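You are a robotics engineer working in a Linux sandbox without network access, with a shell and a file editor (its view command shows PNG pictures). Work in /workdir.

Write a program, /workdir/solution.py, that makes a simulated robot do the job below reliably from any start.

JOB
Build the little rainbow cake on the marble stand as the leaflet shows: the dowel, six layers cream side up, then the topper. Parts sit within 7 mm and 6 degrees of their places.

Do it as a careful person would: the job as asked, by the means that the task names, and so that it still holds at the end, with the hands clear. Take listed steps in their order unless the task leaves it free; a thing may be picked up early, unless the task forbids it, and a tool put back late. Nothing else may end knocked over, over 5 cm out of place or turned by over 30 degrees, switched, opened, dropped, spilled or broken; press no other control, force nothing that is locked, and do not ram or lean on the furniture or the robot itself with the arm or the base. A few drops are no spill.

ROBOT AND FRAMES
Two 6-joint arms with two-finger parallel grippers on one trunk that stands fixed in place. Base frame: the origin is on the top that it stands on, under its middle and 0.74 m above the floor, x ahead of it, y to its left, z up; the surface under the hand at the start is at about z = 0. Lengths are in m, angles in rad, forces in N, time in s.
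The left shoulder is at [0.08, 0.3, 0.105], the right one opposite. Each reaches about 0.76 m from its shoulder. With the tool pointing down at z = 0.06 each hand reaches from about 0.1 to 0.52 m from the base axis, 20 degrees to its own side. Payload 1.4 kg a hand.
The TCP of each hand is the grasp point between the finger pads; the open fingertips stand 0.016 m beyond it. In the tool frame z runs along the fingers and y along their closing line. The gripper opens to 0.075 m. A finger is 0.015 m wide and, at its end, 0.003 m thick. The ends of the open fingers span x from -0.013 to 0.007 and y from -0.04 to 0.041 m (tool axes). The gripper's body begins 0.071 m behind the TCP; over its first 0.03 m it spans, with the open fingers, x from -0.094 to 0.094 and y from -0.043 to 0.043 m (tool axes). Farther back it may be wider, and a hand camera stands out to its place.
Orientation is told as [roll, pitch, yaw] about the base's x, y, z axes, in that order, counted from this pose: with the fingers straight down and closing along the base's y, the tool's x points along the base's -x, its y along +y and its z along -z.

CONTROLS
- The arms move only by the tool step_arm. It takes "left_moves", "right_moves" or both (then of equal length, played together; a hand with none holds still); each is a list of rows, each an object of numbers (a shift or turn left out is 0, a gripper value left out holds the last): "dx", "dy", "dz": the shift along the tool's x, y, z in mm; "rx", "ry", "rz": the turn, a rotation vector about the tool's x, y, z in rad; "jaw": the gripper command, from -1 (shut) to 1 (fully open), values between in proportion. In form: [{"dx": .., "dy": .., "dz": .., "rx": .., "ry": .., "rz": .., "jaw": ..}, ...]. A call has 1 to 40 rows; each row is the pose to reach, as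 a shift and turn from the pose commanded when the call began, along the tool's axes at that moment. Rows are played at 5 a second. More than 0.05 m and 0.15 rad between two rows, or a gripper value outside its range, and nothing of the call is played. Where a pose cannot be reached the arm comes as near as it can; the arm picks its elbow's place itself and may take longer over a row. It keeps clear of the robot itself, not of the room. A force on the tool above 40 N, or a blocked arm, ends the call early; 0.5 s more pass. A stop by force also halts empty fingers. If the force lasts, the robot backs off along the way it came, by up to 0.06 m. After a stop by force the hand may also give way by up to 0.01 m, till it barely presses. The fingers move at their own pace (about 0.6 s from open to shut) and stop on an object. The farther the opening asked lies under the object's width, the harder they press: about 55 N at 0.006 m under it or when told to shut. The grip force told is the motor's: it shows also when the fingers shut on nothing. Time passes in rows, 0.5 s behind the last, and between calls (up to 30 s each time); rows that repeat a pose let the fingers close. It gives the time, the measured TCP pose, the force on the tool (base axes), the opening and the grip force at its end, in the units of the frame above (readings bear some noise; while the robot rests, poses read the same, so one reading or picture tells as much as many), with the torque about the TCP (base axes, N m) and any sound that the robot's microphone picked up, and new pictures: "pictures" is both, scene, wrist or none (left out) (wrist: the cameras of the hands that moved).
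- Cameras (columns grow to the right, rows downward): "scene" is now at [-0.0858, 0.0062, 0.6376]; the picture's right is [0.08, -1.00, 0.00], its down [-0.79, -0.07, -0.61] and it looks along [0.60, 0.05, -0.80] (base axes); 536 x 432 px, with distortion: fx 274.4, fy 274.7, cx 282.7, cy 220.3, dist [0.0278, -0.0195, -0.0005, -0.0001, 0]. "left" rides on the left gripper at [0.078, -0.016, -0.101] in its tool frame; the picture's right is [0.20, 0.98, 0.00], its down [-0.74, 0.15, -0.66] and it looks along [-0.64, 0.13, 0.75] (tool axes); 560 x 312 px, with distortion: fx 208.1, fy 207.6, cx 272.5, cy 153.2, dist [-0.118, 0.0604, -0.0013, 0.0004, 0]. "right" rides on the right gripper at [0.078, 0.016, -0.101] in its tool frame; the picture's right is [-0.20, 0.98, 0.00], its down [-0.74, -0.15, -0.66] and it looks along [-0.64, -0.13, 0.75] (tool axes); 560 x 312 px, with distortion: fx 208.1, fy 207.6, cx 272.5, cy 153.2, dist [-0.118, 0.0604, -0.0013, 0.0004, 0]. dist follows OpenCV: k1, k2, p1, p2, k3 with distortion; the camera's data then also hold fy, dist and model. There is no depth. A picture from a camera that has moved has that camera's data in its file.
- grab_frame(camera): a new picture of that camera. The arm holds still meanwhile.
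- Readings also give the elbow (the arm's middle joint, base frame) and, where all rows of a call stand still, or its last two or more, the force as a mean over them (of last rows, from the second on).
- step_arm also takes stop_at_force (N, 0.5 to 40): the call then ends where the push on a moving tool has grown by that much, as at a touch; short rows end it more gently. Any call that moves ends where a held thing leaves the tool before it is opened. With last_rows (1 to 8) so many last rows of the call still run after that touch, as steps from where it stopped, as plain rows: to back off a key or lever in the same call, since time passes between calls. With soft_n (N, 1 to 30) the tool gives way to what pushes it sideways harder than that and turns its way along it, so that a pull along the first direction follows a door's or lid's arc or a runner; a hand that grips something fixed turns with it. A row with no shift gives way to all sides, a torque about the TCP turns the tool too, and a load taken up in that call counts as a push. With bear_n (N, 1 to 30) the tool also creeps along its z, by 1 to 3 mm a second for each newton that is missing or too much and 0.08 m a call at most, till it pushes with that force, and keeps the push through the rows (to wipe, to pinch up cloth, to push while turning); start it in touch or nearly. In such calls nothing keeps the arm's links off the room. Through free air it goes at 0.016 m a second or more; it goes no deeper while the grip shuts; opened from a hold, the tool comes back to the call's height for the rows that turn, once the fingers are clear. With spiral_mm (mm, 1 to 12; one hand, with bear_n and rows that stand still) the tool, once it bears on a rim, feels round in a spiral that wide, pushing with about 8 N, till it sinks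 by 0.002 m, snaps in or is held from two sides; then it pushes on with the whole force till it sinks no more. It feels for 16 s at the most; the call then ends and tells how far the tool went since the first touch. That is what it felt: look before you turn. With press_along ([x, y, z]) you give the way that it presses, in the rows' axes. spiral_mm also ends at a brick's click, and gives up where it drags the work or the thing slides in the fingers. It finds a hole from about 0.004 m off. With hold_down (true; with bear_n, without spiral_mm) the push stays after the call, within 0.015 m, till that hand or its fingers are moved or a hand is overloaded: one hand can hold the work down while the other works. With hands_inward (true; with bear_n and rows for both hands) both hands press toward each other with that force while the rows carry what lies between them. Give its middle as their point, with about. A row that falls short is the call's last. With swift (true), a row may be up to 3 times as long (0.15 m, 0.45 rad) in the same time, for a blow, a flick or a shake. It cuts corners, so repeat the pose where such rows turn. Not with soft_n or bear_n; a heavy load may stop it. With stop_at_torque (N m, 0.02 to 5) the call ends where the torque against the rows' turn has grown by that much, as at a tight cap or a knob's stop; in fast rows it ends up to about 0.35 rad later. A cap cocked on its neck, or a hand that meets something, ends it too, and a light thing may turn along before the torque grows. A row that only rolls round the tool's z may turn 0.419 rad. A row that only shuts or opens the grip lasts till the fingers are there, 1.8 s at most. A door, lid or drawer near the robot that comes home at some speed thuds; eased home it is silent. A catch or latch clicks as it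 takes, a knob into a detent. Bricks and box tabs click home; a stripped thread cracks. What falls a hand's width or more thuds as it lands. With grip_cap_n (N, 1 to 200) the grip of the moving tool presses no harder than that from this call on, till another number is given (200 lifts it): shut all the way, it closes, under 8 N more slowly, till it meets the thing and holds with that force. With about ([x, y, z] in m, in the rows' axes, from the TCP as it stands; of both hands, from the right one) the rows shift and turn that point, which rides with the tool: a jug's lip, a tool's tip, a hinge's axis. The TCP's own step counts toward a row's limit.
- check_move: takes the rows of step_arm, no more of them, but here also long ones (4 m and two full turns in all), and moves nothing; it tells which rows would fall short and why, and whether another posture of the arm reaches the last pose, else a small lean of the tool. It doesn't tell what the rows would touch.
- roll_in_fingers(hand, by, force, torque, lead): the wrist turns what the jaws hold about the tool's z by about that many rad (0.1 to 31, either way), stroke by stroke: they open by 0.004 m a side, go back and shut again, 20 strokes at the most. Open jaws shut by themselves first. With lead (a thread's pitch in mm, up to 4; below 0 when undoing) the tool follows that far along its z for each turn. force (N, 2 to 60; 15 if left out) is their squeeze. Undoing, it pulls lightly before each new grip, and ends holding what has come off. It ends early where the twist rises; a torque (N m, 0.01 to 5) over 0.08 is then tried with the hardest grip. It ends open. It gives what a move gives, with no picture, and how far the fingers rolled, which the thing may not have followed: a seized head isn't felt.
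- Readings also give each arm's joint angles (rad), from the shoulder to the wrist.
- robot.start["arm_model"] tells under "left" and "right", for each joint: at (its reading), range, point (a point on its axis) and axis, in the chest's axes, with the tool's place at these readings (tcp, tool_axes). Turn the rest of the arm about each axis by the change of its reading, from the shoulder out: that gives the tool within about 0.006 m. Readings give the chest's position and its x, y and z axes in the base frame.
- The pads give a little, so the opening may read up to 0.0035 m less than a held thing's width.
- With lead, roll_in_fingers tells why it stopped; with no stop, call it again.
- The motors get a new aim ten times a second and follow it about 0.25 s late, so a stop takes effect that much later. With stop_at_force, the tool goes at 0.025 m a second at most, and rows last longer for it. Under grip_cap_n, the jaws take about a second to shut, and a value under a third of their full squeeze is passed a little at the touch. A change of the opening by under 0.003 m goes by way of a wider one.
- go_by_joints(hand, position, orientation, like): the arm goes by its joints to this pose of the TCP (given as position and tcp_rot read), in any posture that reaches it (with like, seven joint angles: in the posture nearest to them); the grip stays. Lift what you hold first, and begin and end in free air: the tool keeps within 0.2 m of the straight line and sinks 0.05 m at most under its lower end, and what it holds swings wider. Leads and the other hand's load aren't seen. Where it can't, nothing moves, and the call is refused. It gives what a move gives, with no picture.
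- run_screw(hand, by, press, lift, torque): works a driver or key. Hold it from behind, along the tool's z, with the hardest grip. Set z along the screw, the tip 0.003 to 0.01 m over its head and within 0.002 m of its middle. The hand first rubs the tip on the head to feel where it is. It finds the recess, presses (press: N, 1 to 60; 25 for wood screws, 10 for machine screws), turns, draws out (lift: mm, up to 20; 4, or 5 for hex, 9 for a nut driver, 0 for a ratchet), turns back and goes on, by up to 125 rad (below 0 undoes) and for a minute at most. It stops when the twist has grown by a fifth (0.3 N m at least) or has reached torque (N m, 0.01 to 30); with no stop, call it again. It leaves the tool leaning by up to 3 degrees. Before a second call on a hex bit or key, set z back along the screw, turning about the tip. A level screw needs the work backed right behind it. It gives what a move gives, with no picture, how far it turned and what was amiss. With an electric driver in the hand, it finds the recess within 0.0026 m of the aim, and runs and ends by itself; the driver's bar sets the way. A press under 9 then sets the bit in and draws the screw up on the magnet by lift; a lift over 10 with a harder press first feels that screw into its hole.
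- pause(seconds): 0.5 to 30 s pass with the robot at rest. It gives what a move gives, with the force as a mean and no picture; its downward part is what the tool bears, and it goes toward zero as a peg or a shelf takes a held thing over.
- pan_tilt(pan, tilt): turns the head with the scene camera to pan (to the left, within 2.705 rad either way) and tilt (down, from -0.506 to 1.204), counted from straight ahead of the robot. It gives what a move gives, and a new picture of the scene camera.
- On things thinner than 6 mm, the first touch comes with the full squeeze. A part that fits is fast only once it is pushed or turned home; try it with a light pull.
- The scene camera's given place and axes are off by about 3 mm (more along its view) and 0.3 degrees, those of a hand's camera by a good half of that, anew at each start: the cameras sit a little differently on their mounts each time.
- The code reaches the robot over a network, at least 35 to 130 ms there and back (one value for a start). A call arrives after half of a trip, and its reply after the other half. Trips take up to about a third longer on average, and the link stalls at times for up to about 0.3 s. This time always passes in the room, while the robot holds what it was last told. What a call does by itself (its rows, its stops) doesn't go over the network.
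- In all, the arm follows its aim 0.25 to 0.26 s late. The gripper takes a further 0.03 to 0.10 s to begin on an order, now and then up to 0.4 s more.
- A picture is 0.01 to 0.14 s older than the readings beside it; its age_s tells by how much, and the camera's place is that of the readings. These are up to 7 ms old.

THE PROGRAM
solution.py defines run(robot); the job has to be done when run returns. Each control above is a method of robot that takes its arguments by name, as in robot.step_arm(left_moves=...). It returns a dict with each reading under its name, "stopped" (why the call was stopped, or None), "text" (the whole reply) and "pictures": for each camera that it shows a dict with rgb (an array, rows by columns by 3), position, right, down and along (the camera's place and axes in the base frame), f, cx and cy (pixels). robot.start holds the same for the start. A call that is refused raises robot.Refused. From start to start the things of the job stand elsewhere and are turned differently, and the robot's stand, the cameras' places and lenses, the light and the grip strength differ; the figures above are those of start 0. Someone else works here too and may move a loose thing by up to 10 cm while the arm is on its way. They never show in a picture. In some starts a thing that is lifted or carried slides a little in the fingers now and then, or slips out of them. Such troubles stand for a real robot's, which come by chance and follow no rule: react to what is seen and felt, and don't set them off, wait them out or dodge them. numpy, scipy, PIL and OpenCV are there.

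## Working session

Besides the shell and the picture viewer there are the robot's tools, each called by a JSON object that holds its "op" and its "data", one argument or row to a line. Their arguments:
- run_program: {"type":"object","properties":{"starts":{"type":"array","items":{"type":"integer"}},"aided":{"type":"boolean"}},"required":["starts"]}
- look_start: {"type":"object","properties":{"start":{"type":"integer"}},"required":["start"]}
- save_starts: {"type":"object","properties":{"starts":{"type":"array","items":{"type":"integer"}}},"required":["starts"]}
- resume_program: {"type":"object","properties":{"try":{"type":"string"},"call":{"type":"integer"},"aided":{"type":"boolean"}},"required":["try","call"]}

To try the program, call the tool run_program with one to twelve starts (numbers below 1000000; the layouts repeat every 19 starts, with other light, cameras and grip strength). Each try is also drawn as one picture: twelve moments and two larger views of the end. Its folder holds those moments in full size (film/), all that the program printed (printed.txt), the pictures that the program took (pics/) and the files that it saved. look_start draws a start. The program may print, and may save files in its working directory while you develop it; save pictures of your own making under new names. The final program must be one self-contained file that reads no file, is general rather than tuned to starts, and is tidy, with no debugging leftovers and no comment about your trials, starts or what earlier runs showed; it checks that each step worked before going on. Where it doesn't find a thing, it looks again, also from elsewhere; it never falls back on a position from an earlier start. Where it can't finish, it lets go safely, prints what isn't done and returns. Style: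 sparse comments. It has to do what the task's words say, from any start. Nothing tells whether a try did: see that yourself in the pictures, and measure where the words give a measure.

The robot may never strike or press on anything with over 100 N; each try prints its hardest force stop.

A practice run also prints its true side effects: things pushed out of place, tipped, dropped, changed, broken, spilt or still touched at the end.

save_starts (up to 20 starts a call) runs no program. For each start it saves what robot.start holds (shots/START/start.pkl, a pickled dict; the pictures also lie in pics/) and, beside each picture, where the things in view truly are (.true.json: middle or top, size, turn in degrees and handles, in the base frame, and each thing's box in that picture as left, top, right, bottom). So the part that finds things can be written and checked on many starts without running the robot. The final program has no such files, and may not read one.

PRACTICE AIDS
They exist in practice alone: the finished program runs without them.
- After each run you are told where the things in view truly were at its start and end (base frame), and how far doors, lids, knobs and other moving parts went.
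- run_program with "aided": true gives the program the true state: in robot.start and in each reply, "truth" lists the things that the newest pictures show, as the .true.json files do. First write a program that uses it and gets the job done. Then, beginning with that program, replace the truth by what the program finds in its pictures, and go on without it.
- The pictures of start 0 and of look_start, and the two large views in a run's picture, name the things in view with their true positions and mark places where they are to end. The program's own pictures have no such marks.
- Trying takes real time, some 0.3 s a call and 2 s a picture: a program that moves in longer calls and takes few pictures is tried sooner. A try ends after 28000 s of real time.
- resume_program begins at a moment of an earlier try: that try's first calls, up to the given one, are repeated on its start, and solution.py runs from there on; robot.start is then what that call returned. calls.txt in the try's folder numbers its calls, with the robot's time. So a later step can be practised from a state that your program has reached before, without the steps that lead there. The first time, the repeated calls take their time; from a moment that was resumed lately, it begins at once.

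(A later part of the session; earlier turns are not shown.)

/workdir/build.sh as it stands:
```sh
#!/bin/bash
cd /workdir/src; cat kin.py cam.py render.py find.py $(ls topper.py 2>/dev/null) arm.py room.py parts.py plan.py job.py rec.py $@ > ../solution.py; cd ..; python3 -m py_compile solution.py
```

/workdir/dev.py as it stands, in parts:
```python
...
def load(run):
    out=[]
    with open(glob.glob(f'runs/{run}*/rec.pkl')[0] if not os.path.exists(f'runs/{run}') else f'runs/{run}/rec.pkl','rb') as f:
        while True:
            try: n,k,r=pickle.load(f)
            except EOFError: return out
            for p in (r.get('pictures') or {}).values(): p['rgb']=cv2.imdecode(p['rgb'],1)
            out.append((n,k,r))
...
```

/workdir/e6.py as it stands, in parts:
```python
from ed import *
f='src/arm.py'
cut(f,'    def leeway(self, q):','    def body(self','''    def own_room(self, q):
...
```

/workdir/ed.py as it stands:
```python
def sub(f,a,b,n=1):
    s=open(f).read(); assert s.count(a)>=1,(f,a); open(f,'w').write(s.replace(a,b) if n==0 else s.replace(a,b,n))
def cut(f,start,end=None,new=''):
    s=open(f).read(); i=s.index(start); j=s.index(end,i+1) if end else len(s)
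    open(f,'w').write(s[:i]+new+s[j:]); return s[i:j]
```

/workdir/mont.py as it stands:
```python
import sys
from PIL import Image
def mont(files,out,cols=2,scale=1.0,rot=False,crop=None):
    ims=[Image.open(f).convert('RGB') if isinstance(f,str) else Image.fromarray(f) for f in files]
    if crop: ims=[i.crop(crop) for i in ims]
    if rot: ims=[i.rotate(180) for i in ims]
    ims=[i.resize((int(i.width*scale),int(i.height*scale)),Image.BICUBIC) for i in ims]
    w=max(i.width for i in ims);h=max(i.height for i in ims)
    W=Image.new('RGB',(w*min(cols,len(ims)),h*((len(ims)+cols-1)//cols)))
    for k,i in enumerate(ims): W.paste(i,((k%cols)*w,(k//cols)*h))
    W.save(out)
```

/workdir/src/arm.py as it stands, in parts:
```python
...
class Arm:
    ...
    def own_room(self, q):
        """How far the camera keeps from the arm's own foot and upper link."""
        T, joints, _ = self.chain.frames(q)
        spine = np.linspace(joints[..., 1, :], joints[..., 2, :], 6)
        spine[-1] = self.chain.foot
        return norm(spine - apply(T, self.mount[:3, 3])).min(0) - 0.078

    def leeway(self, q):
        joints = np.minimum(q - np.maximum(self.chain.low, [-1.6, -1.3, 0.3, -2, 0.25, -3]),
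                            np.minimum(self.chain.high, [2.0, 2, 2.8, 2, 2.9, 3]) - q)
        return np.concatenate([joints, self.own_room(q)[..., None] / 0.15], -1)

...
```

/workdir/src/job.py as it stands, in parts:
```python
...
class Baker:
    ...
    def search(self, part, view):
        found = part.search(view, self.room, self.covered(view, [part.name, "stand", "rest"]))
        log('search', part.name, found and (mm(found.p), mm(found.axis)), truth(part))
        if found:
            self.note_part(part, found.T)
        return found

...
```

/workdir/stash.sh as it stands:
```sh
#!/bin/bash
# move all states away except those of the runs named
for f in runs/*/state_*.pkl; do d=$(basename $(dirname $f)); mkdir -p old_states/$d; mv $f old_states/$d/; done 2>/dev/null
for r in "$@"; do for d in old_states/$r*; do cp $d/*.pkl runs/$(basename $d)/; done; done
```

```bash
cd /workdir && cat src/room.py src/parts.py src/plan.py
```

```text
def outside(gaps):
    return norm(np.maximum(gaps, 0)) + np.minimum(gaps.max(-1), 0)


class Box:
    def __init__(self, T, half):
        self.back, self.half = inv(T), half
        self.hull = apply(T, grid(*[(-1, 1)] * 3).T * half)

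    def distance(self, points):
        return outside(np.abs(apply(self.back, points)) - self.half)


class Cylinder:
    def __init__(self, T, radius, height):
        self.back, self.half = inv(T @ pose(p=height / 2 * UP)), (radius, height / 2)
        self.hull = apply(T, np.vstack([ring(radius, 0, 16), ring(radius, height, 16)]))

    def distance(self, points):
        local = apply(self.back, points)
        return outside(np.stack([norm(local[..., :2]), np.abs(local[..., 2])], -1) - self.half)


def apart(points, others):
    return np.minimum(cKDTree(others.reshape(-1, 3)).query(points, distance_upper_bound=0.1)[0].min(-1), 0.1)


class Room:
    """The board, the stand and the other solids on the table, by name."""

    def __init__(self, rig):
        self.rig, self.board, self.stand = rig, None, None
        self.things = {"trunk": Cylinder(np.eye(4), 0.035, 0.7), "trunk foot": Cylinder(np.eye(4), 0.058, 0.08)}

    def height(self, points):
        return np.minimum(points[..., 2], self.board.distance(points))

    def distance(self, points, skip=()):
        return np.min([solid.distance(points) for name, solid in self.things.items() if name not in skip], 0)

    def off_board(self, p):
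        return outside(np.abs(apply(self.board.back, p))[..., :2] - BOARD_HALF[:2])

    def landing(self, view, p, height):
        """Where the line of sight to p is that high over the stand, the board or the table."""
        uv = view.project(p)
        p = view.at_height(uv, STAND_TOP + height)
        if self.stand is not None and norm((p - self.stand)[:2]) < STAND_R:
            return p
        outward = self.off_board(view.at_height(uv, BOARD + height))
        return view.at_height(uv, height + BOARD * np.clip(1 - outward / 0.035, 0, 1))

    def rested(self, view, shape, found):
        """The same fit, moved along the line of sight till the thing rests on what is under it."""
        middle = apply(found.T, shape.middle)
        height = middle[2] - apply(found.T, shape.hull)[:, 2].min()
        return Fit(shifted(found.T, self.landing(view, middle, height) - middle), found.match)

    def room_for(self, body, others):
        return np.minimum(np.minimum(self.distance(body), self.height(body)).min(-1), apart(body, others) - 0.013)

    def raised(self, arm, q, z, inward):
        T = arm.tool(q)
        out, side, _ = turn(UP, arm.chain.bearing(T[:3, 3])).T
        p = T[:3, 3] + max(z - T[2, 3], 0) * UP - inward * out
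        found = arm.solve(pose(turn(-side, np.arange(0, 1.0, 0.12)) @ T[:3, :3], p), 0.03)
        return found[reached(found)][0] if reached(found).any() else q

    def route(self, arm, start, goal, opening, wanted=0.028):
        """The shortest way from start to goal that keeps clear, and by how much it fails to."""
        ends, other = np.array([start, goal]), self.rig.other(arm)
        others = other.body(other.q)
        places, rooms = arm.tool(ends)[:, :3, 3], self.room_for(arm.body(ends, opening), others)
        detours = [[self.raised(arm, q, z, inward) for inward in (0, 0.06, 0.13)] for z in (0, 0.09, 0.13, 0.17, 0.21, 0.26)
                   for q in ends]
        ways = [[start, a, b, goal] for leaving, coming in zip(detours[::2], detours[1::2]) for a in leaving for b in coming]
        lengths = norm(np.diff(arm.chain.fk(np.array(ways))[..., :3, 3], axis=1)).sum(1)
        best = None, np.inf
        for i in np.argsort(lengths):
            rows = spaced(arm, ways[i], 0.015, 0.1)
            gone = norm(arm.tool(rows)[:, None, :3, 3] - places)
            need = np.minimum(wanted, (rooms - 0.004 + 0.22 * gone).min(1))
            lack = max((need - self.room_for(arm.body(rows, opening), others)).max(), -3 * arm.own_room(rows).min())
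            if lack < best[1]:
                best = spaced(arm, ways[i]), lack
            if lack <= 0:
                break
        return best

    def viewpoint(self, arm, target, points, busy, beside, slope):
        """Joint angles at which this hand's camera sees the points round a target from the side, clear of the busy arm."""
        around, far, rise, pan, dip = grid(np.linspace(-0.8, 0.8, 9), (0.19, 0.215, 0.24, 0.28), slope + np.array([-0.12, 0, 0.12]),
                                           np.linspace(-0.5, 0.5, 5), (0.05, 0.18, 0.3))
        heading = arm.chain.bearing(target) + around
        rays = turn(UP, heading) @ turn(LEFT, rise) @ AHEAD
        R = tool_axes(heading + pan, 0.85 - rise + dip)
        tools = pose(R, target - along(rays, far) - R @ arm.mount[:3, 3])
        q = arm.solve(tools)
        uv = arm.lens.pixels(apply(inv(tools @ arm.mount), target + points))
        free = ndimage.distance_transform_edt(np.pad(~arm.own_mask(NARROW)[1:-1, 1:-1], 1))
        shown = ndimage.map_coordinates(free, [uv[..., 1], uv[..., 0]], order=0).min(-1)
        costs = arm.strain(q) + 15 * far + 4 * (across(rays) @ across(beside)) ** 4 + 25 * (rise - slope) ** 2
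        i = np.flatnonzero(reached(q) & (shown > 14))
        room = self.room_for(arm.body(q[i], NARROW), busy)
        if not (room > 0.008).any():
            return None
        j = np.argmin(costs[i] + (np.maximum(0.04 - room, 0) / 0.01) ** 2)
        log('viewpoint', arm.side, len(i), [float(x[i[j]].round(2)) for x in (around, far, rise, pan, dip)], 'room', mm(room[j]), 'cos', (across(rays[i[j]]) @ across(beside)).round(2))
        return q[i[j]]


HEADINGS, LEANS = circle(24), np.radians(np.arange(-177, 180, 6))
FALLEN = np.vstack([tipped(0, [0, np.pi], 0), tipped(*grid(circle(12), np.radians([35, 90, 145]), [0]))])


def grasp_poses(heading, lean, level, pad):
    R = tool_axes(heading, lean)
    return pose(R, along(UP, level) - times(R, along(UP, pad)))


class Part:
    """A part of the cake. Its origin is the end that goes first onto or into its place, and its z points up there.

    depth is how far it slides from the mouth of its place to its seat. grasps are tool poses in its own frame,
    each with the width that the fingers have to clear and the grip that they then shut on.
    """
    lift, back_off, plumb, slope, facing = 0.03, 0.055, 0.08, 0.36, 0.0

    def __init__(self, name, number):
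        self.name, self.number, self.T = name, number, None

    def lies(self):
        return abs(self.T[2, 2]) < 0.5

    def solid(self):
        return Cylinder(self.T, self.radius, self.height)

    def backed(self, tools, share=1.0):
        return tools @ pose(p=-share * self.back_off * UP)

    def reach_down(self, grasps):
        """How much of the depth the hand can follow."""
        return np.full(grasps.shape[:-2], self.depth)

    def seat_miss(self, view, mouth):
        """How far from its seat the picture shows the part; None if it isn't there."""
        top = mouth + (self.number == 0) * POLE * UP
        found = find_mouth(view, self.number + 1, top, 0.012)
        return found and found.p - top


class Layer(Part):
    shape, radius, height, middle = LAYER, LAYER_R, LAYER_H, LAYER_H / 2 * UP
    resting = np.vstack([tipped(0, np.pi / 2, circle(12)), FALLEN[:2]])
    heading, lean = grid(HEADINGS, LEANS)
    level = 0.0075 + 0.0035 * np.sign(np.cos(lean))
    grasps = grasp_poses(heading, lean, level, 0.0097)
    widths = grips = np.full(len(lean), 2 * LAYER_R)
    costs = 3 * np.minimum((lean - 0.66) ** 2, 1)

    def __init__(self, name, number):
        super().__init__(name, number)
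        self.depth = POLE - (number - 1) * LAYER_H
        self.watched = np.vstack([ring(LAYER_R, 0.045, 6), ring(LAYER_R, -self.depth - 0.005, 6)])

    def reach_down(self, grasps):
        rise = np.maximum(-grasps[..., 2, 2], 0.1)
        return np.minimum(self.depth, (inv(grasps)[..., 2, 3] - PALM - 0.006) / rise)

    def search(self, view, room, hidden):
        plan = Plan(view, BOARD + LAYER_H, hidden)
        spots = plan.peaks(blur(sponge_hues(self.name)(plan.rgb)[1] * plan.seen, 6), 0.08)
        found = find_layers(view, room).get(self.name) or best_of(self.spot(view, pose(p=p - self.middle)) for p, _ in spots[:3])
        return found and room.rested(view, LAYER, found)

    def spot(self, view, T):
        turns = np.vstack([FALLEN, [T[:3, :3]]])
        guesses = guess_poses(view, LAYER, sponge_hues(self.name), apply(T, self.middle), turns, 0.03, False)
        log('   guesses', [(round(g.match), mm(g.axis)) for g in guesses[:3]])
        return best_of([fit_layer(view, guess.T, (0.01, 0.1)) for guess in guesses[:3] if guess.match > 90], 0.7)

    def track(self, view, T, reach):
        return track_layer(view, self.name, T, reach, (0.004, 0.1), 0.45)


class Dowel(Part):
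    shape, radius, height, middle = DOWEL, 0.009, DOWEL_L, DOWEL_L / 2 * UP
    resting = tipped(0, np.pi / 2, circle(12))
    lift, back_off, depth = 0.045, 0.065, SOCKET
    watched = np.vstack([ring(0.025, 0, 6), 0.075 * UP])
    # The fingertips reach past its axis by bite; only the lesser one is to be had while it lies.
    heading, lean, level, bite = grid(HEADINGS, LEANS[np.abs(np.sin(LEANS)) > 0.3], (0.055, 0.07, 0.095), (0.004, 0.01))
    grasps = grasp_poses(heading, lean, level, TIP_PAD[2] - (bite - TIP_PAD[0] * np.abs(np.cos(lean))) / np.abs(np.sin(lean)))
    widths = grips = np.full(len(lean), 2 * DOWEL_R)
    costs = 2 * np.minimum((lean - 0.62) ** 2, 1) + 30 * np.abs(level - 0.07) + (bite < DOWEL_R)

    def search(self, view, room, hidden):
        found = find_standing_dowel(view, hidden)
        if found:
            room.things["rest"] = Box(find_rest(view, np.r_[found.p[:2], REST_TOP]), REST_HALF)
            return found
        found = self.T is not None and find_lying_dowel(view, hidden)
        return found and room.rested(view, DOWEL, found)

    def spot(self, view, T):
        if self.lies():
            found = trace_dowel(view, T, 0, 0.025, 0.25)
            return Fit(laid_level(view, found.T, T[2, 3]), found.match) if found.match > 0.25 else None
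        found = trace_dowel(view, T, REST_TOP - T[2, 3], 0.025, 0.06)
        return Fit(slide_to_foot(view, found.T, REST_TOP), found.match) if found.match > 0.4 else None

    def track(self, view, T, reach):
        return trace_dowel(view, T, 0, reach, 0.15)


class Topper(Part):
    shape, radius, height, middle = TOPPER, CLOUD_R, TOPPER_H, 0.03 * UP
    resting = np.vstack([tipped(0, *grid([ON_PIN, ON_PIN + 0.28], circle(12))), tipped(0, ON_ARCH, [np.pi / 2, -np.pi / 2])])
    back_off, depth, plumb, slope, facing = 0.072, PIN_L, 0.2, 0.3, 0.6
    watched = np.vstack([ring(LAYER_R, -LAYER_H, 6), ring(CLOUD_R, 0.075, 6)])
    by_arch = grid([0, np.pi], LEANS[(LEANS > -0.8) & (LEANS < 1.6)], [0.055], [ARCH_T], [2 * CLOUD_R, ARCH_T])
    by_cloud = grid(HEADINGS, LEANS, [0.0275], [2 * CLOUD_R], [2 * CLOUD_R])
    heading, lean, level, grips, widths = np.hstack([by_arch, by_cloud])
    grasps = grasp_poses(heading, lean, level, 0.008)
    # With too little lean the cloud hides the pin from the hand's camera.
    spare = lean - np.where(grips > ARCH_T, 0.75, 0.92)
    costs = np.minimum(np.where(spare < 0, 10, 1) * spare ** 2, 3) + 0.3 * (grips > ARCH_T) + 0.5 * (widths == ARCH_T)

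    def reach_down(self, grasps):
        tips = apply(grasps, np.array([TIP_BACK, TIP_PAD, (-0.015, 0, 0.004)]))
        return np.minimum(self.depth, tips[..., 2].min(-1))

    def search(self, view, room, hidden):
        return find_topper(view, room, hidden)

    def spot(self, view, T):
        guesses = guess_topper(view, apply(T, TOPPER.middle), 0.03, False, np.vstack([RESTING, [T[:3, :3]]]))
        log('   guesses', [(round(g.match), mm(g.axis)) for g in guesses[:3]])
        return best_of([fit(view, TOPPER, guess.T, (2, 1), (0.01, 0.1)) for guess in guesses[:3] if guess.match > 90], 0.5)

    def track(self, view, T, reach):
        return track_topper(view, T, reach)

    def seat_miss(self, view, mouth):
        seat = mouth - PIN_L * UP
        guess = guess_topper(view, seat + TOPPER.middle, 0.012, False, turn(UP, circle(12, np.pi)))[0]
        found = fit(view, TOPPER, guess.T, (1,), (0.005, 0.05))
        log('   topper', round(guess.match), round(found.match, 2), mm(found.axis))
        if guess.match > 90 and abs(found.axis @ across(seat - view.T[:3, 3])) < 0.12:
            return apply(found.T, self.middle) - seat - self.middle


HOVER, NEAR = 0.038, 0.009
EASY, HARD, HOPELESS, REGRASP = 3.5, 8.0, 50.0, 2.0
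ASIDE = np.linspace(-2.4, 2.4, 25)[:, None]
HAND_CORNERS = np.vstack([grid([0.097], (-0.03, 0.03), (-0.09, -0.125)).T, grid((-0.094, 0.007), (-0.045, 0.045), [-0.07]).T])
# The room that each point of the hand and the links needs at a grasp: none at the fingertips.
MARGINS = np.r_[np.clip(0.2 * (norm(HAND - 0.016 * UP) - 0.008), 0, 0.012), np.full(60, 0.012)]


def gape(width):
    return np.minimum(width + 0.028, WIDE)


class Option:
    def __init__(self, cost=np.inf, arm=None, index=None, T=None):
        self.cost, self.arm, self.index, self.T = cost, arm, index, T

    def __lt__(self, other):
        return self.cost < other.cost


class Planner:
    """Chooses grasps and poses for one part by how strained and how cramped they are."""

    def __init__(self, room, part, mouth):
        self.room, self.part, self.mouth = room, part, mouth
        _, some, family = np.unique(np.c_[part.lean, part.level, part.costs], True, True, axis=0)
        self.onward = {}
        for arm in room.rig.arms:
            costs = self.seat_costs(arm, part.grasps[some], part.widths[some])[:, family.ravel()]
            self.onward[arm] = part.costs + (costs + part.facing * np.cos(self.yaws(arm, part.grasps)) ** 2).min(0)

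    def clear_costs(self, arm, q, widths, skip=()):
        """q holds some stations for each grasp."""
        body = arm.body(q, gape(widths))[..., :len(MARGINS), :]
        room = (self.room.distance(body, (self.part.name, *skip)) - MARGINS).min((0, -1))
        fits = (room > 0) & (self.room.height(body) > MARGINS).all((0, -1))
        return np.where(fits, (np.maximum(0.014 - room, 0) / 0.007) ** 2, np.inf)

    def yaws(self, arm, grasps):
        return arm.chain.bearing(self.mouth) + ASIDE - angle_about(UP, LEFT, grasps[:, :3, 1])

    def seat_costs(self, arm, grasps, widths):
        tools, down = pose(turn(UP, self.yaws(arm, grasps)), self.mouth) @ grasps, self.part.reach_down(grasps)
        seated = shifted(tools, along(-UP, down))
        q = arm.solve(np.array([shifted(tools, HOVER * UP), seated, self.part.backed(seated)]))
        costs = arm.strain(q).max(0) + 0.6 * ASIDE ** 2 + (self.part.depth - down) / 0.015
        i = np.nonzero(np.isfinite(costs))
        costs[i] += 0.2 * self.clear_costs(arm, q[:, i[0], i[1]], widths[i[1]], ("dowel", "cake"))
        return costs

    def seat(self, arm, grasps, widths):
        """The best tool pose for one grasp with the part at the mouth of its place."""
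        yaws = self.yaws(arm, grasps)
        costs = self.seat_costs(arm, grasps, widths) + self.part.facing * np.cos(yaws) ** 2
        return Option(costs.min(), arm, 0, pose(turn(UP, yaws.flat[costs.argmin()]), self.mouth) @ grasps[0])

    def stations(self, arm, tools):
        return arm.solve(np.array([tools, self.part.backed(tools, 0.4), self.part.backed(tools), shifted(tools, self.part.lift * UP)]))

    def reach_costs(self, arm, tools):
        costs = np.full(tools.shape[:-2], np.inf)
        i = apply(tools, HAND_CORNERS)[..., 2].min(-1) > 0.012
        i[i] = arm.leeway(arm.chain.ik(tools[i])).min(-1) > -0.05
        costs[i] = arm.strain(self.stations(arm, tools[i])).max(0)
        return costs

    def best_grasp(self, arm, T, grasps, widths, further):
        best, tools = Option(), T @ grasps
        costs, some = further.copy(), np.isfinite(further)
        costs[some] += self.reach_costs(arm, tools[some])
        for i in np.array_split(np.argsort(costs), 1 + len(costs) // 50):
            i = i[costs[i] < best.cost]
            if len(i):
                total = costs[i] + self.clear_costs(arm, self.stations(arm, tools[i]), widths[i])
                best = min(best, Option(total.min(), arm, i[total.argmin()], T))
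        return best

    def free_places(self, arm):
        places = grid(np.arange(0.14, 0.5, 0.02), np.arange(-0.42, 0.43, 0.02), [BOARD]).T
        edge = self.room.off_board(places)
        places[edge > 0, 2] = 0
        room = np.minimum(self.room.distance(places + 0.01 * UP, [self.part.name]), 1.6 * np.abs(edge))
        reach = norm((places - arm.chain.foot)[:, :2])
        return places[[np.argmax(np.minimum(room, 0.11) - 0.5 * np.abs(reach - wanted)) for wanted in (0.22, 0.33)]]

    def rests(self, arm, turns):
        """Poses in which the part touches the table at a free place."""
        part, turns = self.part, (turn(UP, circle(12))[:, None] @ turns).reshape(-1, 3, 3)
        origins = -np.c_[times(turns, part.middle)[:, :2], (part.shape.hull @ turns[:, 2].T).min(0)]
        return pose(turns, self.free_places(arm)[:, None] + origins).reshape(-1, 4, 4)

    def set_aside(self, arm, hold):
        poses = self.rests(arm, self.part.resting)
        return poses[np.argmin(self.reach_costs(arm, poses @ inv(hold)) + 200 * apply(poses, self.part.middle)[:, 2])]

    def layover(self, arm, grasps, widths, so_far, twice=True):
        """The best of these grasps for laying the part down so that it can be taken up in a better one, and that pose."""
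        part, poses = self.part, self.rests(arm, self.part.resting)
        bounds = (so_far + self.reach_costs(arm, poses[:, None] @ grasps)).min(1)
        useful, i = np.flatnonzero(self.onward[arm] < EASY)[::2], np.isfinite(bounds)
        again = self.onward[arm][useful] + self.reach_costs(arm, poses[i, None] @ part.grasps[useful])
        bounds[i] += again.min(1, initial=EASY)
        best = Option()
        for further in range(1 + twice):
            for k in np.argsort(bounds)[:12] if best.cost > HARD else ():
                if REGRASP + bounds[k] < best.cost:
                    option = self.best_grasp(arm, poses[k], grasps, widths, so_far + REGRASP)
                    if option < best:
                        option.cost += min(self.best_way(poses[k], further).cost, HOPELESS)
                    best = min(best, option)
        return best

    def best_way(self, T, layovers, bias=lambda arm: 0):
        part, tools = self.part, T @ self.part.grasps
        best = min(self.best_grasp(arm, T, part.grasps, part.widths, onward + bias(arm)) for arm, onward in self.onward.items())
        for arm in self.onward if layovers and best.cost > EASY else ():
            costs = self.reach_costs(arm, tools) + bias(arm)
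            i = np.flatnonzero(costs + REGRASP < best.cost)
            costs = costs[i] + self.clear_costs(arm, self.stations(arm, tools[i]), part.widths[i])
            i, costs = i[costs + REGRASP < best.cost], costs[costs + REGRASP < best.cost]
            if len(i):
                some = slice(None, None, 1 + len(i) // 120)
                option = self.layover(arm, part.grasps[i[some]], part.widths[i[some]], costs[some], layovers > 1)
                if option < best:
                    best = Option(option.cost, arm, i[some][option.index], option.T)
        return best

    def choose(self, present=None):
        """The arm and the grasp to take the part with; an arm that is present would rather not turn its hand."""
        part = self.part
        T = shifted(part.T, max(-self.room.height(apply(part.T, part.shape.hull)).min(), 0) * UP)

        def bias(arm):
            turned = 3 - np.einsum("nij,ij->n", (T @ part.grasps)[:, :3, :3], arm.tool()[:3, :3])
            crossing = max(-np.sign(arm.chain.foot[1]) * T[1, 3], 0)
            return 4 * crossing - (arm is present) * 0.7 * (turned < 0.06)

        return self.best_way(T, 2, bias)
```

```bash
cd /workdir && cat src/rec.py src/exp_self.py; cat t24.py t47.py; ls runs | tail -30
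```

```text
import pickle, traceback, time as _time
np.set_printoptions(precision=4, suppress=True, linewidth=200)
def mm(x): return (np.asarray(x, float) * 1000).round(1).tolist()
_LOG = open('log.txt', 'w')
_REC = None
def log(*a):
    print('[%d %.0fs]' % (_REC.n, _REC.t), *a, file=_LOG, flush=True)
class Recorder:
    def __init__(s, robot):
        global _REC
        s.robot, s.start, s.Refused, s.n, s.t = robot, robot.start, robot.Refused, 0, robot.start['t']
        s.f = open('rec.pkl', 'wb'); s.truth = {}; s.dump('start', {}, robot.start); _REC = s
    def dump(s, name, k, r):
        r = dict(r)
        for t in r.get('truth') or []: s.truth[t['name']] = t
        if r.get('pictures'):
            r['pictures'] = {c: {**p, 'rgb': cv2.imencode('.png', np.asarray(p['rgb']))[1]} for c, p in r['pictures'].items()}
        pickle.dump((name, k, r), s.f); s.f.flush()
    def __getattr__(s, name):
        def call(**k):
            s.n += 1
            try: r = getattr(s.robot, name)(**k)
            except s.Refused as e:
                s.dump(name, k, {'refused': str(e)}); log('REFUSED', name, e); raise
            s.t = r.get('t', s.t); s.dump(name, k, r)
            odd = [l for l in r['text'].split('\n') if not l.startswith(('t:', 'left_', 'right_', 'chest', 'head', 'truth', 'pictures')) and 'joints allow' not in l and l != 'taken']
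            if odd or r.get('stopped'): log('NOTE', name, r.get('stopped'), str(odd)[:400])
            return r
        return call
_run = run
def run(robot):
    t0 = _time.time()
    try:
        if robot.start['t'] > 1: resumed(Recorder(robot)).build()
        else: _run(Recorder(robot))
    except Exception: log(traceback.format_exc()); print(traceback.format_exc()[-600:])
    log('real', round(_time.time() - t0), 'cpu', round(_time.process_time()))
def truth(part):
    t = _REC.truth.get({'dowel': 'cake dowel', 'topper': 'rainbow topper'}.get(part.name, part.name + ' sponge layer'))
    return ('TRUE', [round(x * 1000) for x in t['centre']], t.get('tilt'), t.get('yaw')) if t else ''

import sys, types, glob
def _register():
    m = sys.modules['sol'] = types.ModuleType('sol')
    for k, v in list(globals().items()):
        if isinstance(v, type) and v.__module__ in (Recorder.__module__, 'sol') and v is not Recorder: v.__module__ = 'sol'; setattr(m, k, v)
def checkpoint(b):
    _register(); robot = b.rig.robot; b.rig.robot = b.views = None
    pickle.dump((b, _REC.truth), open('state_%.1f.pkl' % _REC.t, 'wb')); b.rig.robot = robot
    log('CHECKPOINT')
def resumed(robot):
    _register()
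    f = min(glob.glob('/workdir/runs/*/state_*.pkl'), key=lambda f: abs(float(f.split('state_')[1][:-4]) - robot.start['t']))
    log('resume', f); b, _REC.truth = pickle.load(open(f, 'rb')); b.rig.robot = robot
    return b

_TROUBLES = [0]; _MAXT = 5
def trouble_hook(b):
    _TROUBLES[0] += 1; checkpoint(b)
    if _TROUBLES[0] >= _MAXT: raise RuntimeError('too many troubles')

def _build(self):
    for arm in self.arms: self.rig.anchor(arm, posture(arm, *PARKED))
    self.room.board = Box(pose(p=[0.3, 0, 0.004]), BOARD_HALF)
    rng = np.random.default_rng(0); out = []
    for arm in self.arms:
        s = -np.sign(arm.chain.foot[1]); other = self.rig.other(arm)
        q = rng.uniform([-0.6, -1.0, 1.0, -0.5, 0.3, -2], [1.7, 0.8, 2.8, 1.5, 2.8, 2], (60000, 6))
        q = q[arm.leeway(q).min(-1) > 0.02]
        body = arm.body(q, WIDE); h = self.room.height(body).min(-1); d = self.room.distance(body).min(-1)
        z = arm.tool(q)[:, 2, 3]
        ok = (h > 0) & (d > 0.012) & (z < 0.26)
        pick = np.r_[np.flatnonzero(ok & (arm.own_room(q) < 0.03))[:110], np.flatnonzero(ok & (d < 0.035))[:60], np.flatnonzero(ok & (q[:, 2] > 2.4))[:50]]
        for i in pick:
            step = inv(arm.chain.fk(arm.aim)) @ arm.chain.fk(np.linspace(arm.aim, q[i], 7)[1:])
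            rows = [dict(zip(("dx", "dy", "dz", "rx", "ry", "rz"), r)) for r in np.c_[step[:, :3, 3] * 1000, rotvec(step[:, :3, :3])].tolist()]
            r = _REC.robot.check_move(**{arm.side + '_moves': rows})
            out.append((arm.side, q[i], arm.own_room(q[i]), d[i], r['text']))
    pickle.dump(out, open('self.pkl', 'wb'))
Baker.build = _build
from dev import *
import dev
tops=pickle.load(open('top_scene.pkl','rb'))
class Fake:
    def __init__(s,d): s.start=d
def setup(s):
    d,T=shot(s); b=Baker(Fake(d)); th=b.room.things
    def P(n,z=None):
        t=T[n]; return pose(turn(UP,np.radians(t['yaw'])),t['centre'])
    st=np.array(T['marble cake stand']['centre'])*[1,1,0]+STAND_TOP*UP
    b.placed=7; b.note_cake(st); b.room.board=Box(P('grey backdrop board'),BOARD_HALF)
    if 'dowel rest' in T: th['rest']=Box(P('dowel rest'),np.array(T['dowel rest']['size'])/2)
    for n in ('pink','brown'):
        if n+' sponge layer' in T: th[n]=Cylinder(pose(p=np.array(T[n+' sponge layer']['centre'])-.008*UP),LAYER_R,LAYER_H)
    c=np.array(T['rainbow cake leaflet']['centre']); sl=np.arctan(LEAFLET_SLOPE)
    th['leaflet']=Box(pose(rot([0,sl,0]),c),np.array([.004,.21,.148]))
    return b,T,st+POLE*UP
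if __name__=='__main__':
  for s in range(19):
    b,T,mouth=setup(s); p=b.parts[-1]; tt=T['rainbow topper']
    if tt['tilt']==0 and s>2: continue
    lo=0.008*(tt['foot_top_z'][0]>-.0135)
    for k,T0 in enumerate([tops[s]] if s not in (0,11) else [pose(R,np.array(tt['centre'])-R@(.0305*UP)) for R in tipped(circle(6),np.radians(tt['tilt']),np.pi/2)]):
        p.T=shifted(T0,(lo-apply(T0,p.shape.hull)[:,2].min())*UP)
        t=time.time(); P=Planner(b.room,p,mouth); t1=time.time(); o=P.choose()
        print(s,tt['tilt'],'to',round(np.degrees(np.arctan2(p.T[1,2],p.T[0,2]))),round(o.cost,1),o.arm and (o.arm.side,mm(p.widths[o.index]),round(np.degrees(p.lean[o.index])),mm(o.T[:3,3]),o.T[:3,2].round(2)),round(t1-t,1),round(time.time()-t1,1))
from t24 import *
for s in range(int(sys.argv[1]),19,2):
    b,T,mouth=setup(s); out=[]
    for p in b.parts[1:7]:
        t=T.get(p.name+' sponge layer')
        if t: b.note_part(p,pose(p=np.array(t['centre'])-.008*UP))
    for p in b.parts[1:7]:
        if p.T is None: out.append('?'); continue
        b.placed=p.number; b.note_cake(mouth-POLE*UP); t=time.time()
        o=Planner(b.room,p,mouth).choose(); out.append(f"{o.arm and o.arm.side[0]}{o.cost:.1f}/{o.arm and p.lean[o.index]:.2f}{'' if np.allclose(o.T,p.T,atol=.01) else ' LAY'}"); b.room.things.pop(p.name)
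    print(s,out,round(time.time()-t,1),flush=True)
008_start11
008_start16
008_start2
009_start4
009_start8
010_start4
010_start8
011_start4
011_start8
012_start8
013_start8
014_start8
015_start8
016_start21
016_start23
017_start21
017_start23
018_start19
018_start24
019_start19
019_start24
020_start21
020_start23
020_start30
020_start35
021_start20
021_start22
021_start25
021_start38
022_start38
```

```bash
cd /workdir && cat dev.py | head -70; cat > t48.py <<'E'
from dev import *
out=pickle.load(open('runs/022_start38/self.pkl','rb'))
import re,collections
rows=[]
for side,q,own,d,text in out:
    bad=bool(re.search(r'row 6[^\n]*(body|itself)',text)) or ('body' in text.split('\n')[-1] and False)
    rows.append((q[2]+q[3],own,d,bad,q,text))
print(collections.Counter(re.sub(r'[-\d.]+','N',r[5])[:150] for r in rows).most_common(8))
E
python3 t48.py
```

```text
import os; os.environ["OMP_NUM_THREADS"]=os.environ["OPENBLAS_NUM_THREADS"]="1"; import cv2; cv2.setNumThreads(1)
import pickle,glob,json,sys,time,os
from mont import mont
for f in ['kin','cam']+[x for x in ['render','find','topper','arm','room','parts','plan','job'] if os.path.exists(f'src/{x}.py')]: exec(compile(open(f'src/{f}.py').read(),f'src/{f}.py','exec'))
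np.set_printoptions(precision=4,suppress=True,linewidth=200)
def crop(v,p,r=0.05,size=300,img=None):
    uv=v.project(np.array(p)); k=r*v.f[0]/np.linalg.norm(v.T[:3,3]-p); s=size/(2*k)
    M=np.array([[-s,0,size/2+s*uv[0]],[0,-s,size/2+s*uv[1]]]) if v.w==560 else np.array([[s,0,size/2-s*uv[0]],[0,s,size/2-s*uv[1]]])
    return cv2.warpAffine(np.clip(v.rgb if img is None else img,0,255).astype(np.uint8),M,(size,size),flags=cv2.INTER_CUBIC)
def shot(s):
    d=pickle.load(open(f'shots/{s}/start.pkl','rb')); T={}
    for c in ['scene','left','right']:
        for t in json.load(open(f'shots/{s}/pics/000_{c}.true.json'))['things']: T[t['name']]=t
    return d,T
def mm(x): return (np.asarray(x)*1000).round().astype(int).tolist()
def load(run):
    out=[]
    with open(glob.glob(f'runs/{run}*/rec.pkl')[0] if not os.path.exists(f'runs/{run}') else f'runs/{run}/rec.pkl','rb') as f:
        while True:
            try: n,k,r=pickle.load(f)
            except EOFError: return out
            for p in (r.get('pictures') or {}).values(): p['rgb']=cv2.imdecode(p['rgb'],1)
            out.append((n,k,r))
class Replay:
    """Feeds recorded replies back, in order."""
    class Refused(Exception): pass
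    class End(BaseException): pass
    def __init__(s,run,upto=10**9):
        s.R=load(run); s.start=s.R[0][2]; s.n=0; s.truth={t['name']:t for t in s.start.get('truth') or []}; s.upto=upto; s.t=0
        globals()['_REC']=s
    def __getattr__(s,name):
        def call(**k):
            if s.n+1>=len(s.R) or s.n>=s.upto or s.R[s.n+1][0]!=name: raise s.End(f'{s.n} {name}')
            s.n+=1; r=s.R[s.n][2]; s.t=r.get('t',s.t)
            for t in r.get('truth') or []: s.truth[t['name']]=t
            if 'refused' in r: raise s.Refused(r['refused'])
            return r
        return call
def log(*a): print('[%d]'%_REC.n,*a)
def truth(part):
    t = _REC.truth.get({'dowel': 'cake dowel', 'topper': 'rainbow topper'}.get(part.name, part.name + ' sponge layer'))
    return ('TRUE', [round(x * 1000) for x in t['centre']], t.get('tilt'), t.get('yaw')) if t else ''
def mm(x): return (np.asarray(x, float) * 1000).round(1).tolist()
def outline(v,shape,T,r=0.07,size=380,at=None,col=(255,0,0)):
    p=apply(T,shape.hull).mean(0) if at is None else at
    im=crop(v,p,r,size); uv=v.project(p); s=size/(2*r*v.f[0]/np.linalg.norm(v.T[:3,3]-p))*(-1 if v.w==560 else 1)
    g=np.stack(np.meshgrid(np.arange(size),np.arange(size)),-1); C=inv(T)@v.T
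    d,n,k=shape.cast(C[:3,3],v.rays((g-size/2)/s+uv).reshape(-1,3)@C[:3,:3].T)
    m=(k>=0).reshape(size,size).astype(np.uint8); e=(m-cv2.erode(m,np.ones((3,3))))>0
    e&=((g.sum(-1)//4)%2==0); im[e]=col
    return im
class _REC: n=0; truth={}
COL=np.array([[235,235,235],[190,190,190],[120,80,40],[120,40,160],[30,70,200],[30,150,50],[230,210,20],[240,130,20],[210,30,30]],np.uint8)
def drawing(v,shape,T,r=0.05,size=200):
    p=apply(T,shape.middle)
    im=crop(v,p,r,size); uv=v.project(p); s=size/(2*r*v.f[0]/np.linalg.norm(v.T[:3,3]-p))*(-1 if v.w==560 else 1)
    g=np.stack(np.meshgrid(np.arange(size),np.arange(size)),-1); C=inv(T)@v.T
    d,n,k=shape.cast(C[:3,3],v.rays((g-size/2)/s+uv).reshape(-1,3)@C[:3,:3].T); k=k.reshape(size,size)
    b=im.copy(); b[k>=0]=COL[k[k>=0]]
    return np.hstack([im,b])
def checkpoint(b): pass
def trouble_hook(b): pass
def state(run,k=-1):
    import types
    m=sys.modules['sol']=types.ModuleType('sol'); m.__dict__.update(globals())
    f=sorted(glob.glob(f'runs/{run}*/state_*.pkl') or glob.glob(f'old_states/{run}*/state_*.pkl'),key=lambda f:float(f.split('state_')[1][:-4]))[k]
    return pickle.load(open(f,'rb'))[0]
def views_of(run,k=0,st=None):
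    b=state(st or run,k); R=load(run); out={}
    for n,(name,kw,r) in enumerate(R):
[('every row is in reach', 342), ("left hand would fall short: row N (row N: the arm would meet the robot's body; short by N m and N rad; no clear posture reaches the last pose from her", 19), ("right hand would fall short: row N, N (row N: the arm would meet the robot's body; short by N m and N rad; no clear posture reaches the last pose from", 13), ("left hand would fall short: row N, N (row N: the arm would meet the robot's body; short by N m and N rad; no clear posture reaches the last pose from ", 11), ('left hand would fall short: row N (row N: joint N at its end (N is at the shoulder); short by N m and N rad; another posture of the arm reaches the la', 11), ('right hand would fall short: row N (row N: joint N at its end (N is at the shoulder); short by N m and N rad; another posture of the arm reaches the l', 9), ("right hand would fall short: row N (row N: the arm would meet the robot's body; short by N m and N rad; no clear posture reaches the last pose from he", 8), ("right hand would fall short: row N, N, N (row N: the arm would meet the robot's body; short by N m and N rad; no clear posture reaches the last pose f", 7)]
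```

```bash
cd /workdir && cat > t48.py <<'E'
from dev import *
out=pickle.load(open('runs/022_start38/self.pkl','rb'))
import re,collections
A=[]
for side,q,own,d,text in out:
    bad="robot's body" in text; ok='every row' in text
    if bad or ok: A.append((bad,q[2]+q[3],own,d,*q))
A=np.array(A)
print(len(A),A[:,0].sum())
for lo,hi in zip(np.arange(1.4,4.4,.2),np.arange(1.6,4.6,.2)):
    i=(A[:,1]>=lo)&(A[:,1]<hi)&(A[:,3]>.022)
    print(round(lo,1),i.sum(),int(A[i,0].sum()))
i=(A[:,0]>0)&(A[:,1]<3.6)
print(A[i][:,1:].round(3))
E
python3 t48.py
```

```text
409 67.0
1.4 0 0
1.6 2 0
1.8 1 1
2.0 12 0
2.2 16 0
2.4 16 0
2.6 15 0
2.8 16 0
3.0 41 0
3.2 71 1
3.4 72 3
3.6 45 15
3.8 29 19
4.0 18 16
4.2 6 6
[[ 3.399  0.003  0.041  1.363  0.159  2.432  0.967  2.742  0.571]
 [ 3.4    0.021  0.018  0.913 -0.081  2.452  0.948  0.339 -1.033]
 [ 3.458  0.102  0.015  1.502 -0.143  2.555  0.903  1.035  1.071]
 [ 3.4    0.021  0.018  0.913 -0.081  2.452  0.948  0.339 -1.033]
 [ 1.902  0.272  0.031  1.419  0.559  1.517  0.385  1.416 -0.612]
 [ 3.458  0.102  0.015  1.502 -0.143  2.555  0.903  1.035  1.071]
 [ 3.556  0.009  0.065  1.474 -0.973  2.489  1.067  0.799 -1.205]
 [ 3.521  0.01   0.042  1.463 -0.044  2.326  1.195  1.789 -0.511]
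 [ 3.295  0.005  0.013  1.287 -0.648  2.731  0.564  0.592 -0.628]
 [ 3.598  0.021  0.062  1.682 -0.709  2.49   1.108  1.328 -1.06 ]
 [ 3.295  0.005  0.013  1.287 -0.648  2.731  0.564  0.592 -0.628]]
```

```bash
cd /workdir && python3 - <<'E'
from ed import *
sub('src/arm.py','''        return np.concatenate([joints, self.own_room(q)[..., None] / 0.15], -1)''','''        folded = np.minimum(self.own_room(q) / 0.15, 3.6 - q[..., 2] - q[..., 3])
        return np.concatenate([joints, folded[..., None]], -1)''')
E
(python3 t47.py 0 > o0.txt 2>&1 &) ; python3 t47.py 1 > o1.txt 2>&1; sleep 5; cat o0.txt o1.txt
```

```text
0 ['l1.1/0.47', 'l0.6/0.58', 'l0.0/0.68', 'r0.2/0.47', 'l0.7/0.37', 'l0.0/0.58'] 0.4
2 ['l1.3/0.47', 'r0.1/0.47', 'r0.4/0.58', 'r0.3/0.58', 'r0.1/0.58', 'l0.1/0.47'] 0.4
4 ['l0.6/0.58', 'r0.2/0.47', 'l0.3/0.47', 'l0.9/0.68', 'l0.7/0.47', 'l0.0/0.68'] 0.4
6 ['l0.6/0.58', 'r0.1/0.58', 'l0.2/0.47', 'r0.3/0.47', 'l0.0/0.68', 'l0.7/0.37'] 0.4
8 ['l0.6/0.58', 'r0.2/0.58', 'l0.0/0.58', 'r0.3/0.68', 'r0.7/0.68', 'l0.2/0.58'] 0.4
10 ['l2.1/0.37', 'r0.4/0.37', 'l0.0/0.68', 'l0.0/0.58', 'l0.3/0.47', 'l0.0/0.68'] 0.4
12 ['r1.0/0.58', 'r0.4/0.47', 'l0.0/0.58', 'l0.3/0.58', 'l0.3/0.47', 'r0.8/0.68'] 0.3
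14 ['l0.6/0.58', 'r0.1/0.58', 'l0.0/0.68', 'l0.9/0.68', 'r0.0/0.68', 'l0.6/0.47'] 0.4
16 ['r1.3/0.58', 'r0.3/0.47', 'l0.0/0.68', 'l0.7/0.68', 'r0.1/0.58', 'l0.0/0.68'] 0.4
18 ['l0.8/0.47', 'l0.3/0.68', 'l0.0/0.58', 'r0.2/0.47', 'l0.1/0.58', 'l0.0/0.68'] 0.4
1 ['l0.7/0.47', 'l0.2/0.58', 'l1.0/0.37', 'r0.1/0.58', 'l0.0/0.58', 'l0.6/0.37'] 0.4
3 ['l0.6/0.58', 'r0.0/0.58', 'l0.0/0.68', 'r0.2/0.58', 'l0.5/0.47', 'r1.1/0.68'] 0.4
5 ['l1.2/0.47', 'l0.2/0.47', 'l0.0/0.58', 'l0.4/0.58', 'r0.1/0.47', 'l0.1/0.58'] 0.5
7 ['l1.7/0.37', 'l0.1/0.58', 'l0.0/0.68', 'r0.4/0.47', 'l0.5/0.37', 'l0.1/0.58'] 0.4
9 ['l1.2/0.47', 'l0.9/0.68', 'l0.2/0.47', 'r0.2/0.47', 'l0.5/0.47', 'r0.1/0.58'] 0.4
11 ['r1.6/0.58', 'r0.1/0.58', 'l0.1/0.47', 'l0.0/0.58', 'l0.0/0.58', 'r0.5/0.58'] 0.4
13 ['r1.5/0.58', 'r0.3/0.37', 'l0.0/0.58', 'l0.8/0.58', 'l0.3/0.68', 'l0.3/0.47'] 0.4
15 ['l1.1/0.58', 'l0.5/0.58', 'l0.0/0.58', 'r0.1/0.58', 'l0.3/0.58', 'l0.1/0.58'] 0.3
17 ['l0.6/0.58', 'r0.6/0.47', 'l0.0/0.68', 'l0.5/0.68', 'l0.6/0.47', 'l0.1/0.58'] 0.4
```

```bash
cd /workdir && time python3 t24.py
```

```text
0 44 to 0 1.4 ('left', 49.0, 69, [499.8, 34.0, 0.5], array([0.69, 0.  , 0.72])) 0.6 0.0
0 44 to 60 3.8 ('right', 49.0, 75, [510.4, 15.7, 0.5], array([0.35, 0.6 , 0.72])) 0.6 0.2
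0 44 to 120 3.2 ('left', 5.6, 15, [380.0, 199.2, 8.3], array([0.  , 0.69, 0.72])) 0.6 1.1
0 44 to -180 1.7 ('left', 5.6, 39, [542.2, 34.0, 0.5], array([-0.69, -0.  ,  0.72])) 0.6 0.1
0 44 to -120 3.4 ('right', 5.6, 15, [380.0, -400.8, 0.3], array([0.  , 0.69, 0.72])) 0.5 1.2
0 44 to -60 1.9 ('left', 49.0, 69, [510.4, 52.3, 0.5], array([ 0.35, -0.6 ,  0.72])) 0.6 0.1
1 0 to 0 0.3 ('right', 49.0, 51, [478.2, 18.7, 8.0], array([0., 0., 1.])) 0.6 0.1
2 0 to 0 0.5 ('right', 49.0, 51, [390.4, -149.4, 8.0], array([0., 0., 1.])) 0.6 0.1
4 44 to -100 3.6 ('right', 5.6, 15, [229.6, -162.0, 8.3], array([ 0.35, -0.6 ,  0.72])) 0.6 1.3
6 44 to 20 0.8 ('right', 49.0, 63, [506.4, -92.1, 0.3], array([0.65, 0.24, 0.72])) 0.6 0.0
9 44 to 40 1.4 ('right', 49.0, 63, [529.5, -112.7, 0.5], array([0.53, 0.45, 0.72])) 0.6 0.0
10 44 to -60 4.4 ('right', 49.0, 27, [498.7, -106.3, 3.6], array([ 0.35, -0.6 ,  0.72])) 0.5 0.4
11 125 to 0 6.0 ('right', 49.0, 135, [380.0, -355.1, 45.1], array([ 0.  , -0.83, -0.56])) 0.6 6.1
11 125 to 60 6.3 ('right', 49.0, 141, [380.0, -355.1, 45.1], array([ 0.  , -0.83, -0.56])) 0.7 5.9
11 125 to 120 4.4 ('right', 49.0, -105, [367.0, -402.5, 17.6], array([0.43, 0.75, 0.5 ])) 0.6 0.3
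11 125 to -180 4.1 ('right', 49.0, -99, [367.0, -402.5, 17.6], array([0.43, 0.75, 0.5 ])) 0.7 0.5
11 125 to -120 4.4 ('right', 49.0, -105, [367.0, -402.5, 17.6], array([0.43, 0.75, 0.5 ])) 0.7 0.6
11 125 to -60 4.6 ('right', 49.0, 105, [354.0, -380.0, 17.6], array([0.87, 0.  , 0.5 ])) 0.7 0.4
12 44 to 120 4.2 ('right', 49.0, -39, [182.0, 10.4, 8.5], array([ 0.6 , -0.35,  0.72])) 0.8 1.0
14 123 to 0 6.3 ('right', 49.0, 141, [235.1, -200.0, 45.1], array([ 0.83,  0.  , -0.56])) 0.6 7.0
15 44 to -80 1.8 ('right', 49.0, 51, [451.2, -287.7, 8.3], array([ 0.12, -0.68,  0.72])) 0.7 0.1
16 44 to -20 1.0 ('right', 49.0, 57, [543.0, -159.6, 0.5], array([ 0.65, -0.24,  0.72])) 0.7 0.0
17 28 to -180 2.0 ('right', 49.0, 33, [503.9, -128.4, 0.1], array([-0.37, -0.  ,  0.93])) 0.6 0.1
real	0m42.245s
user	0m41.179s
sys	0m0.300s
```

```bash
cd /workdir && ./stash.sh >/dev/null 2>&1; ./build.sh && cp -r src src_bak3
```

```text
(no output)
```

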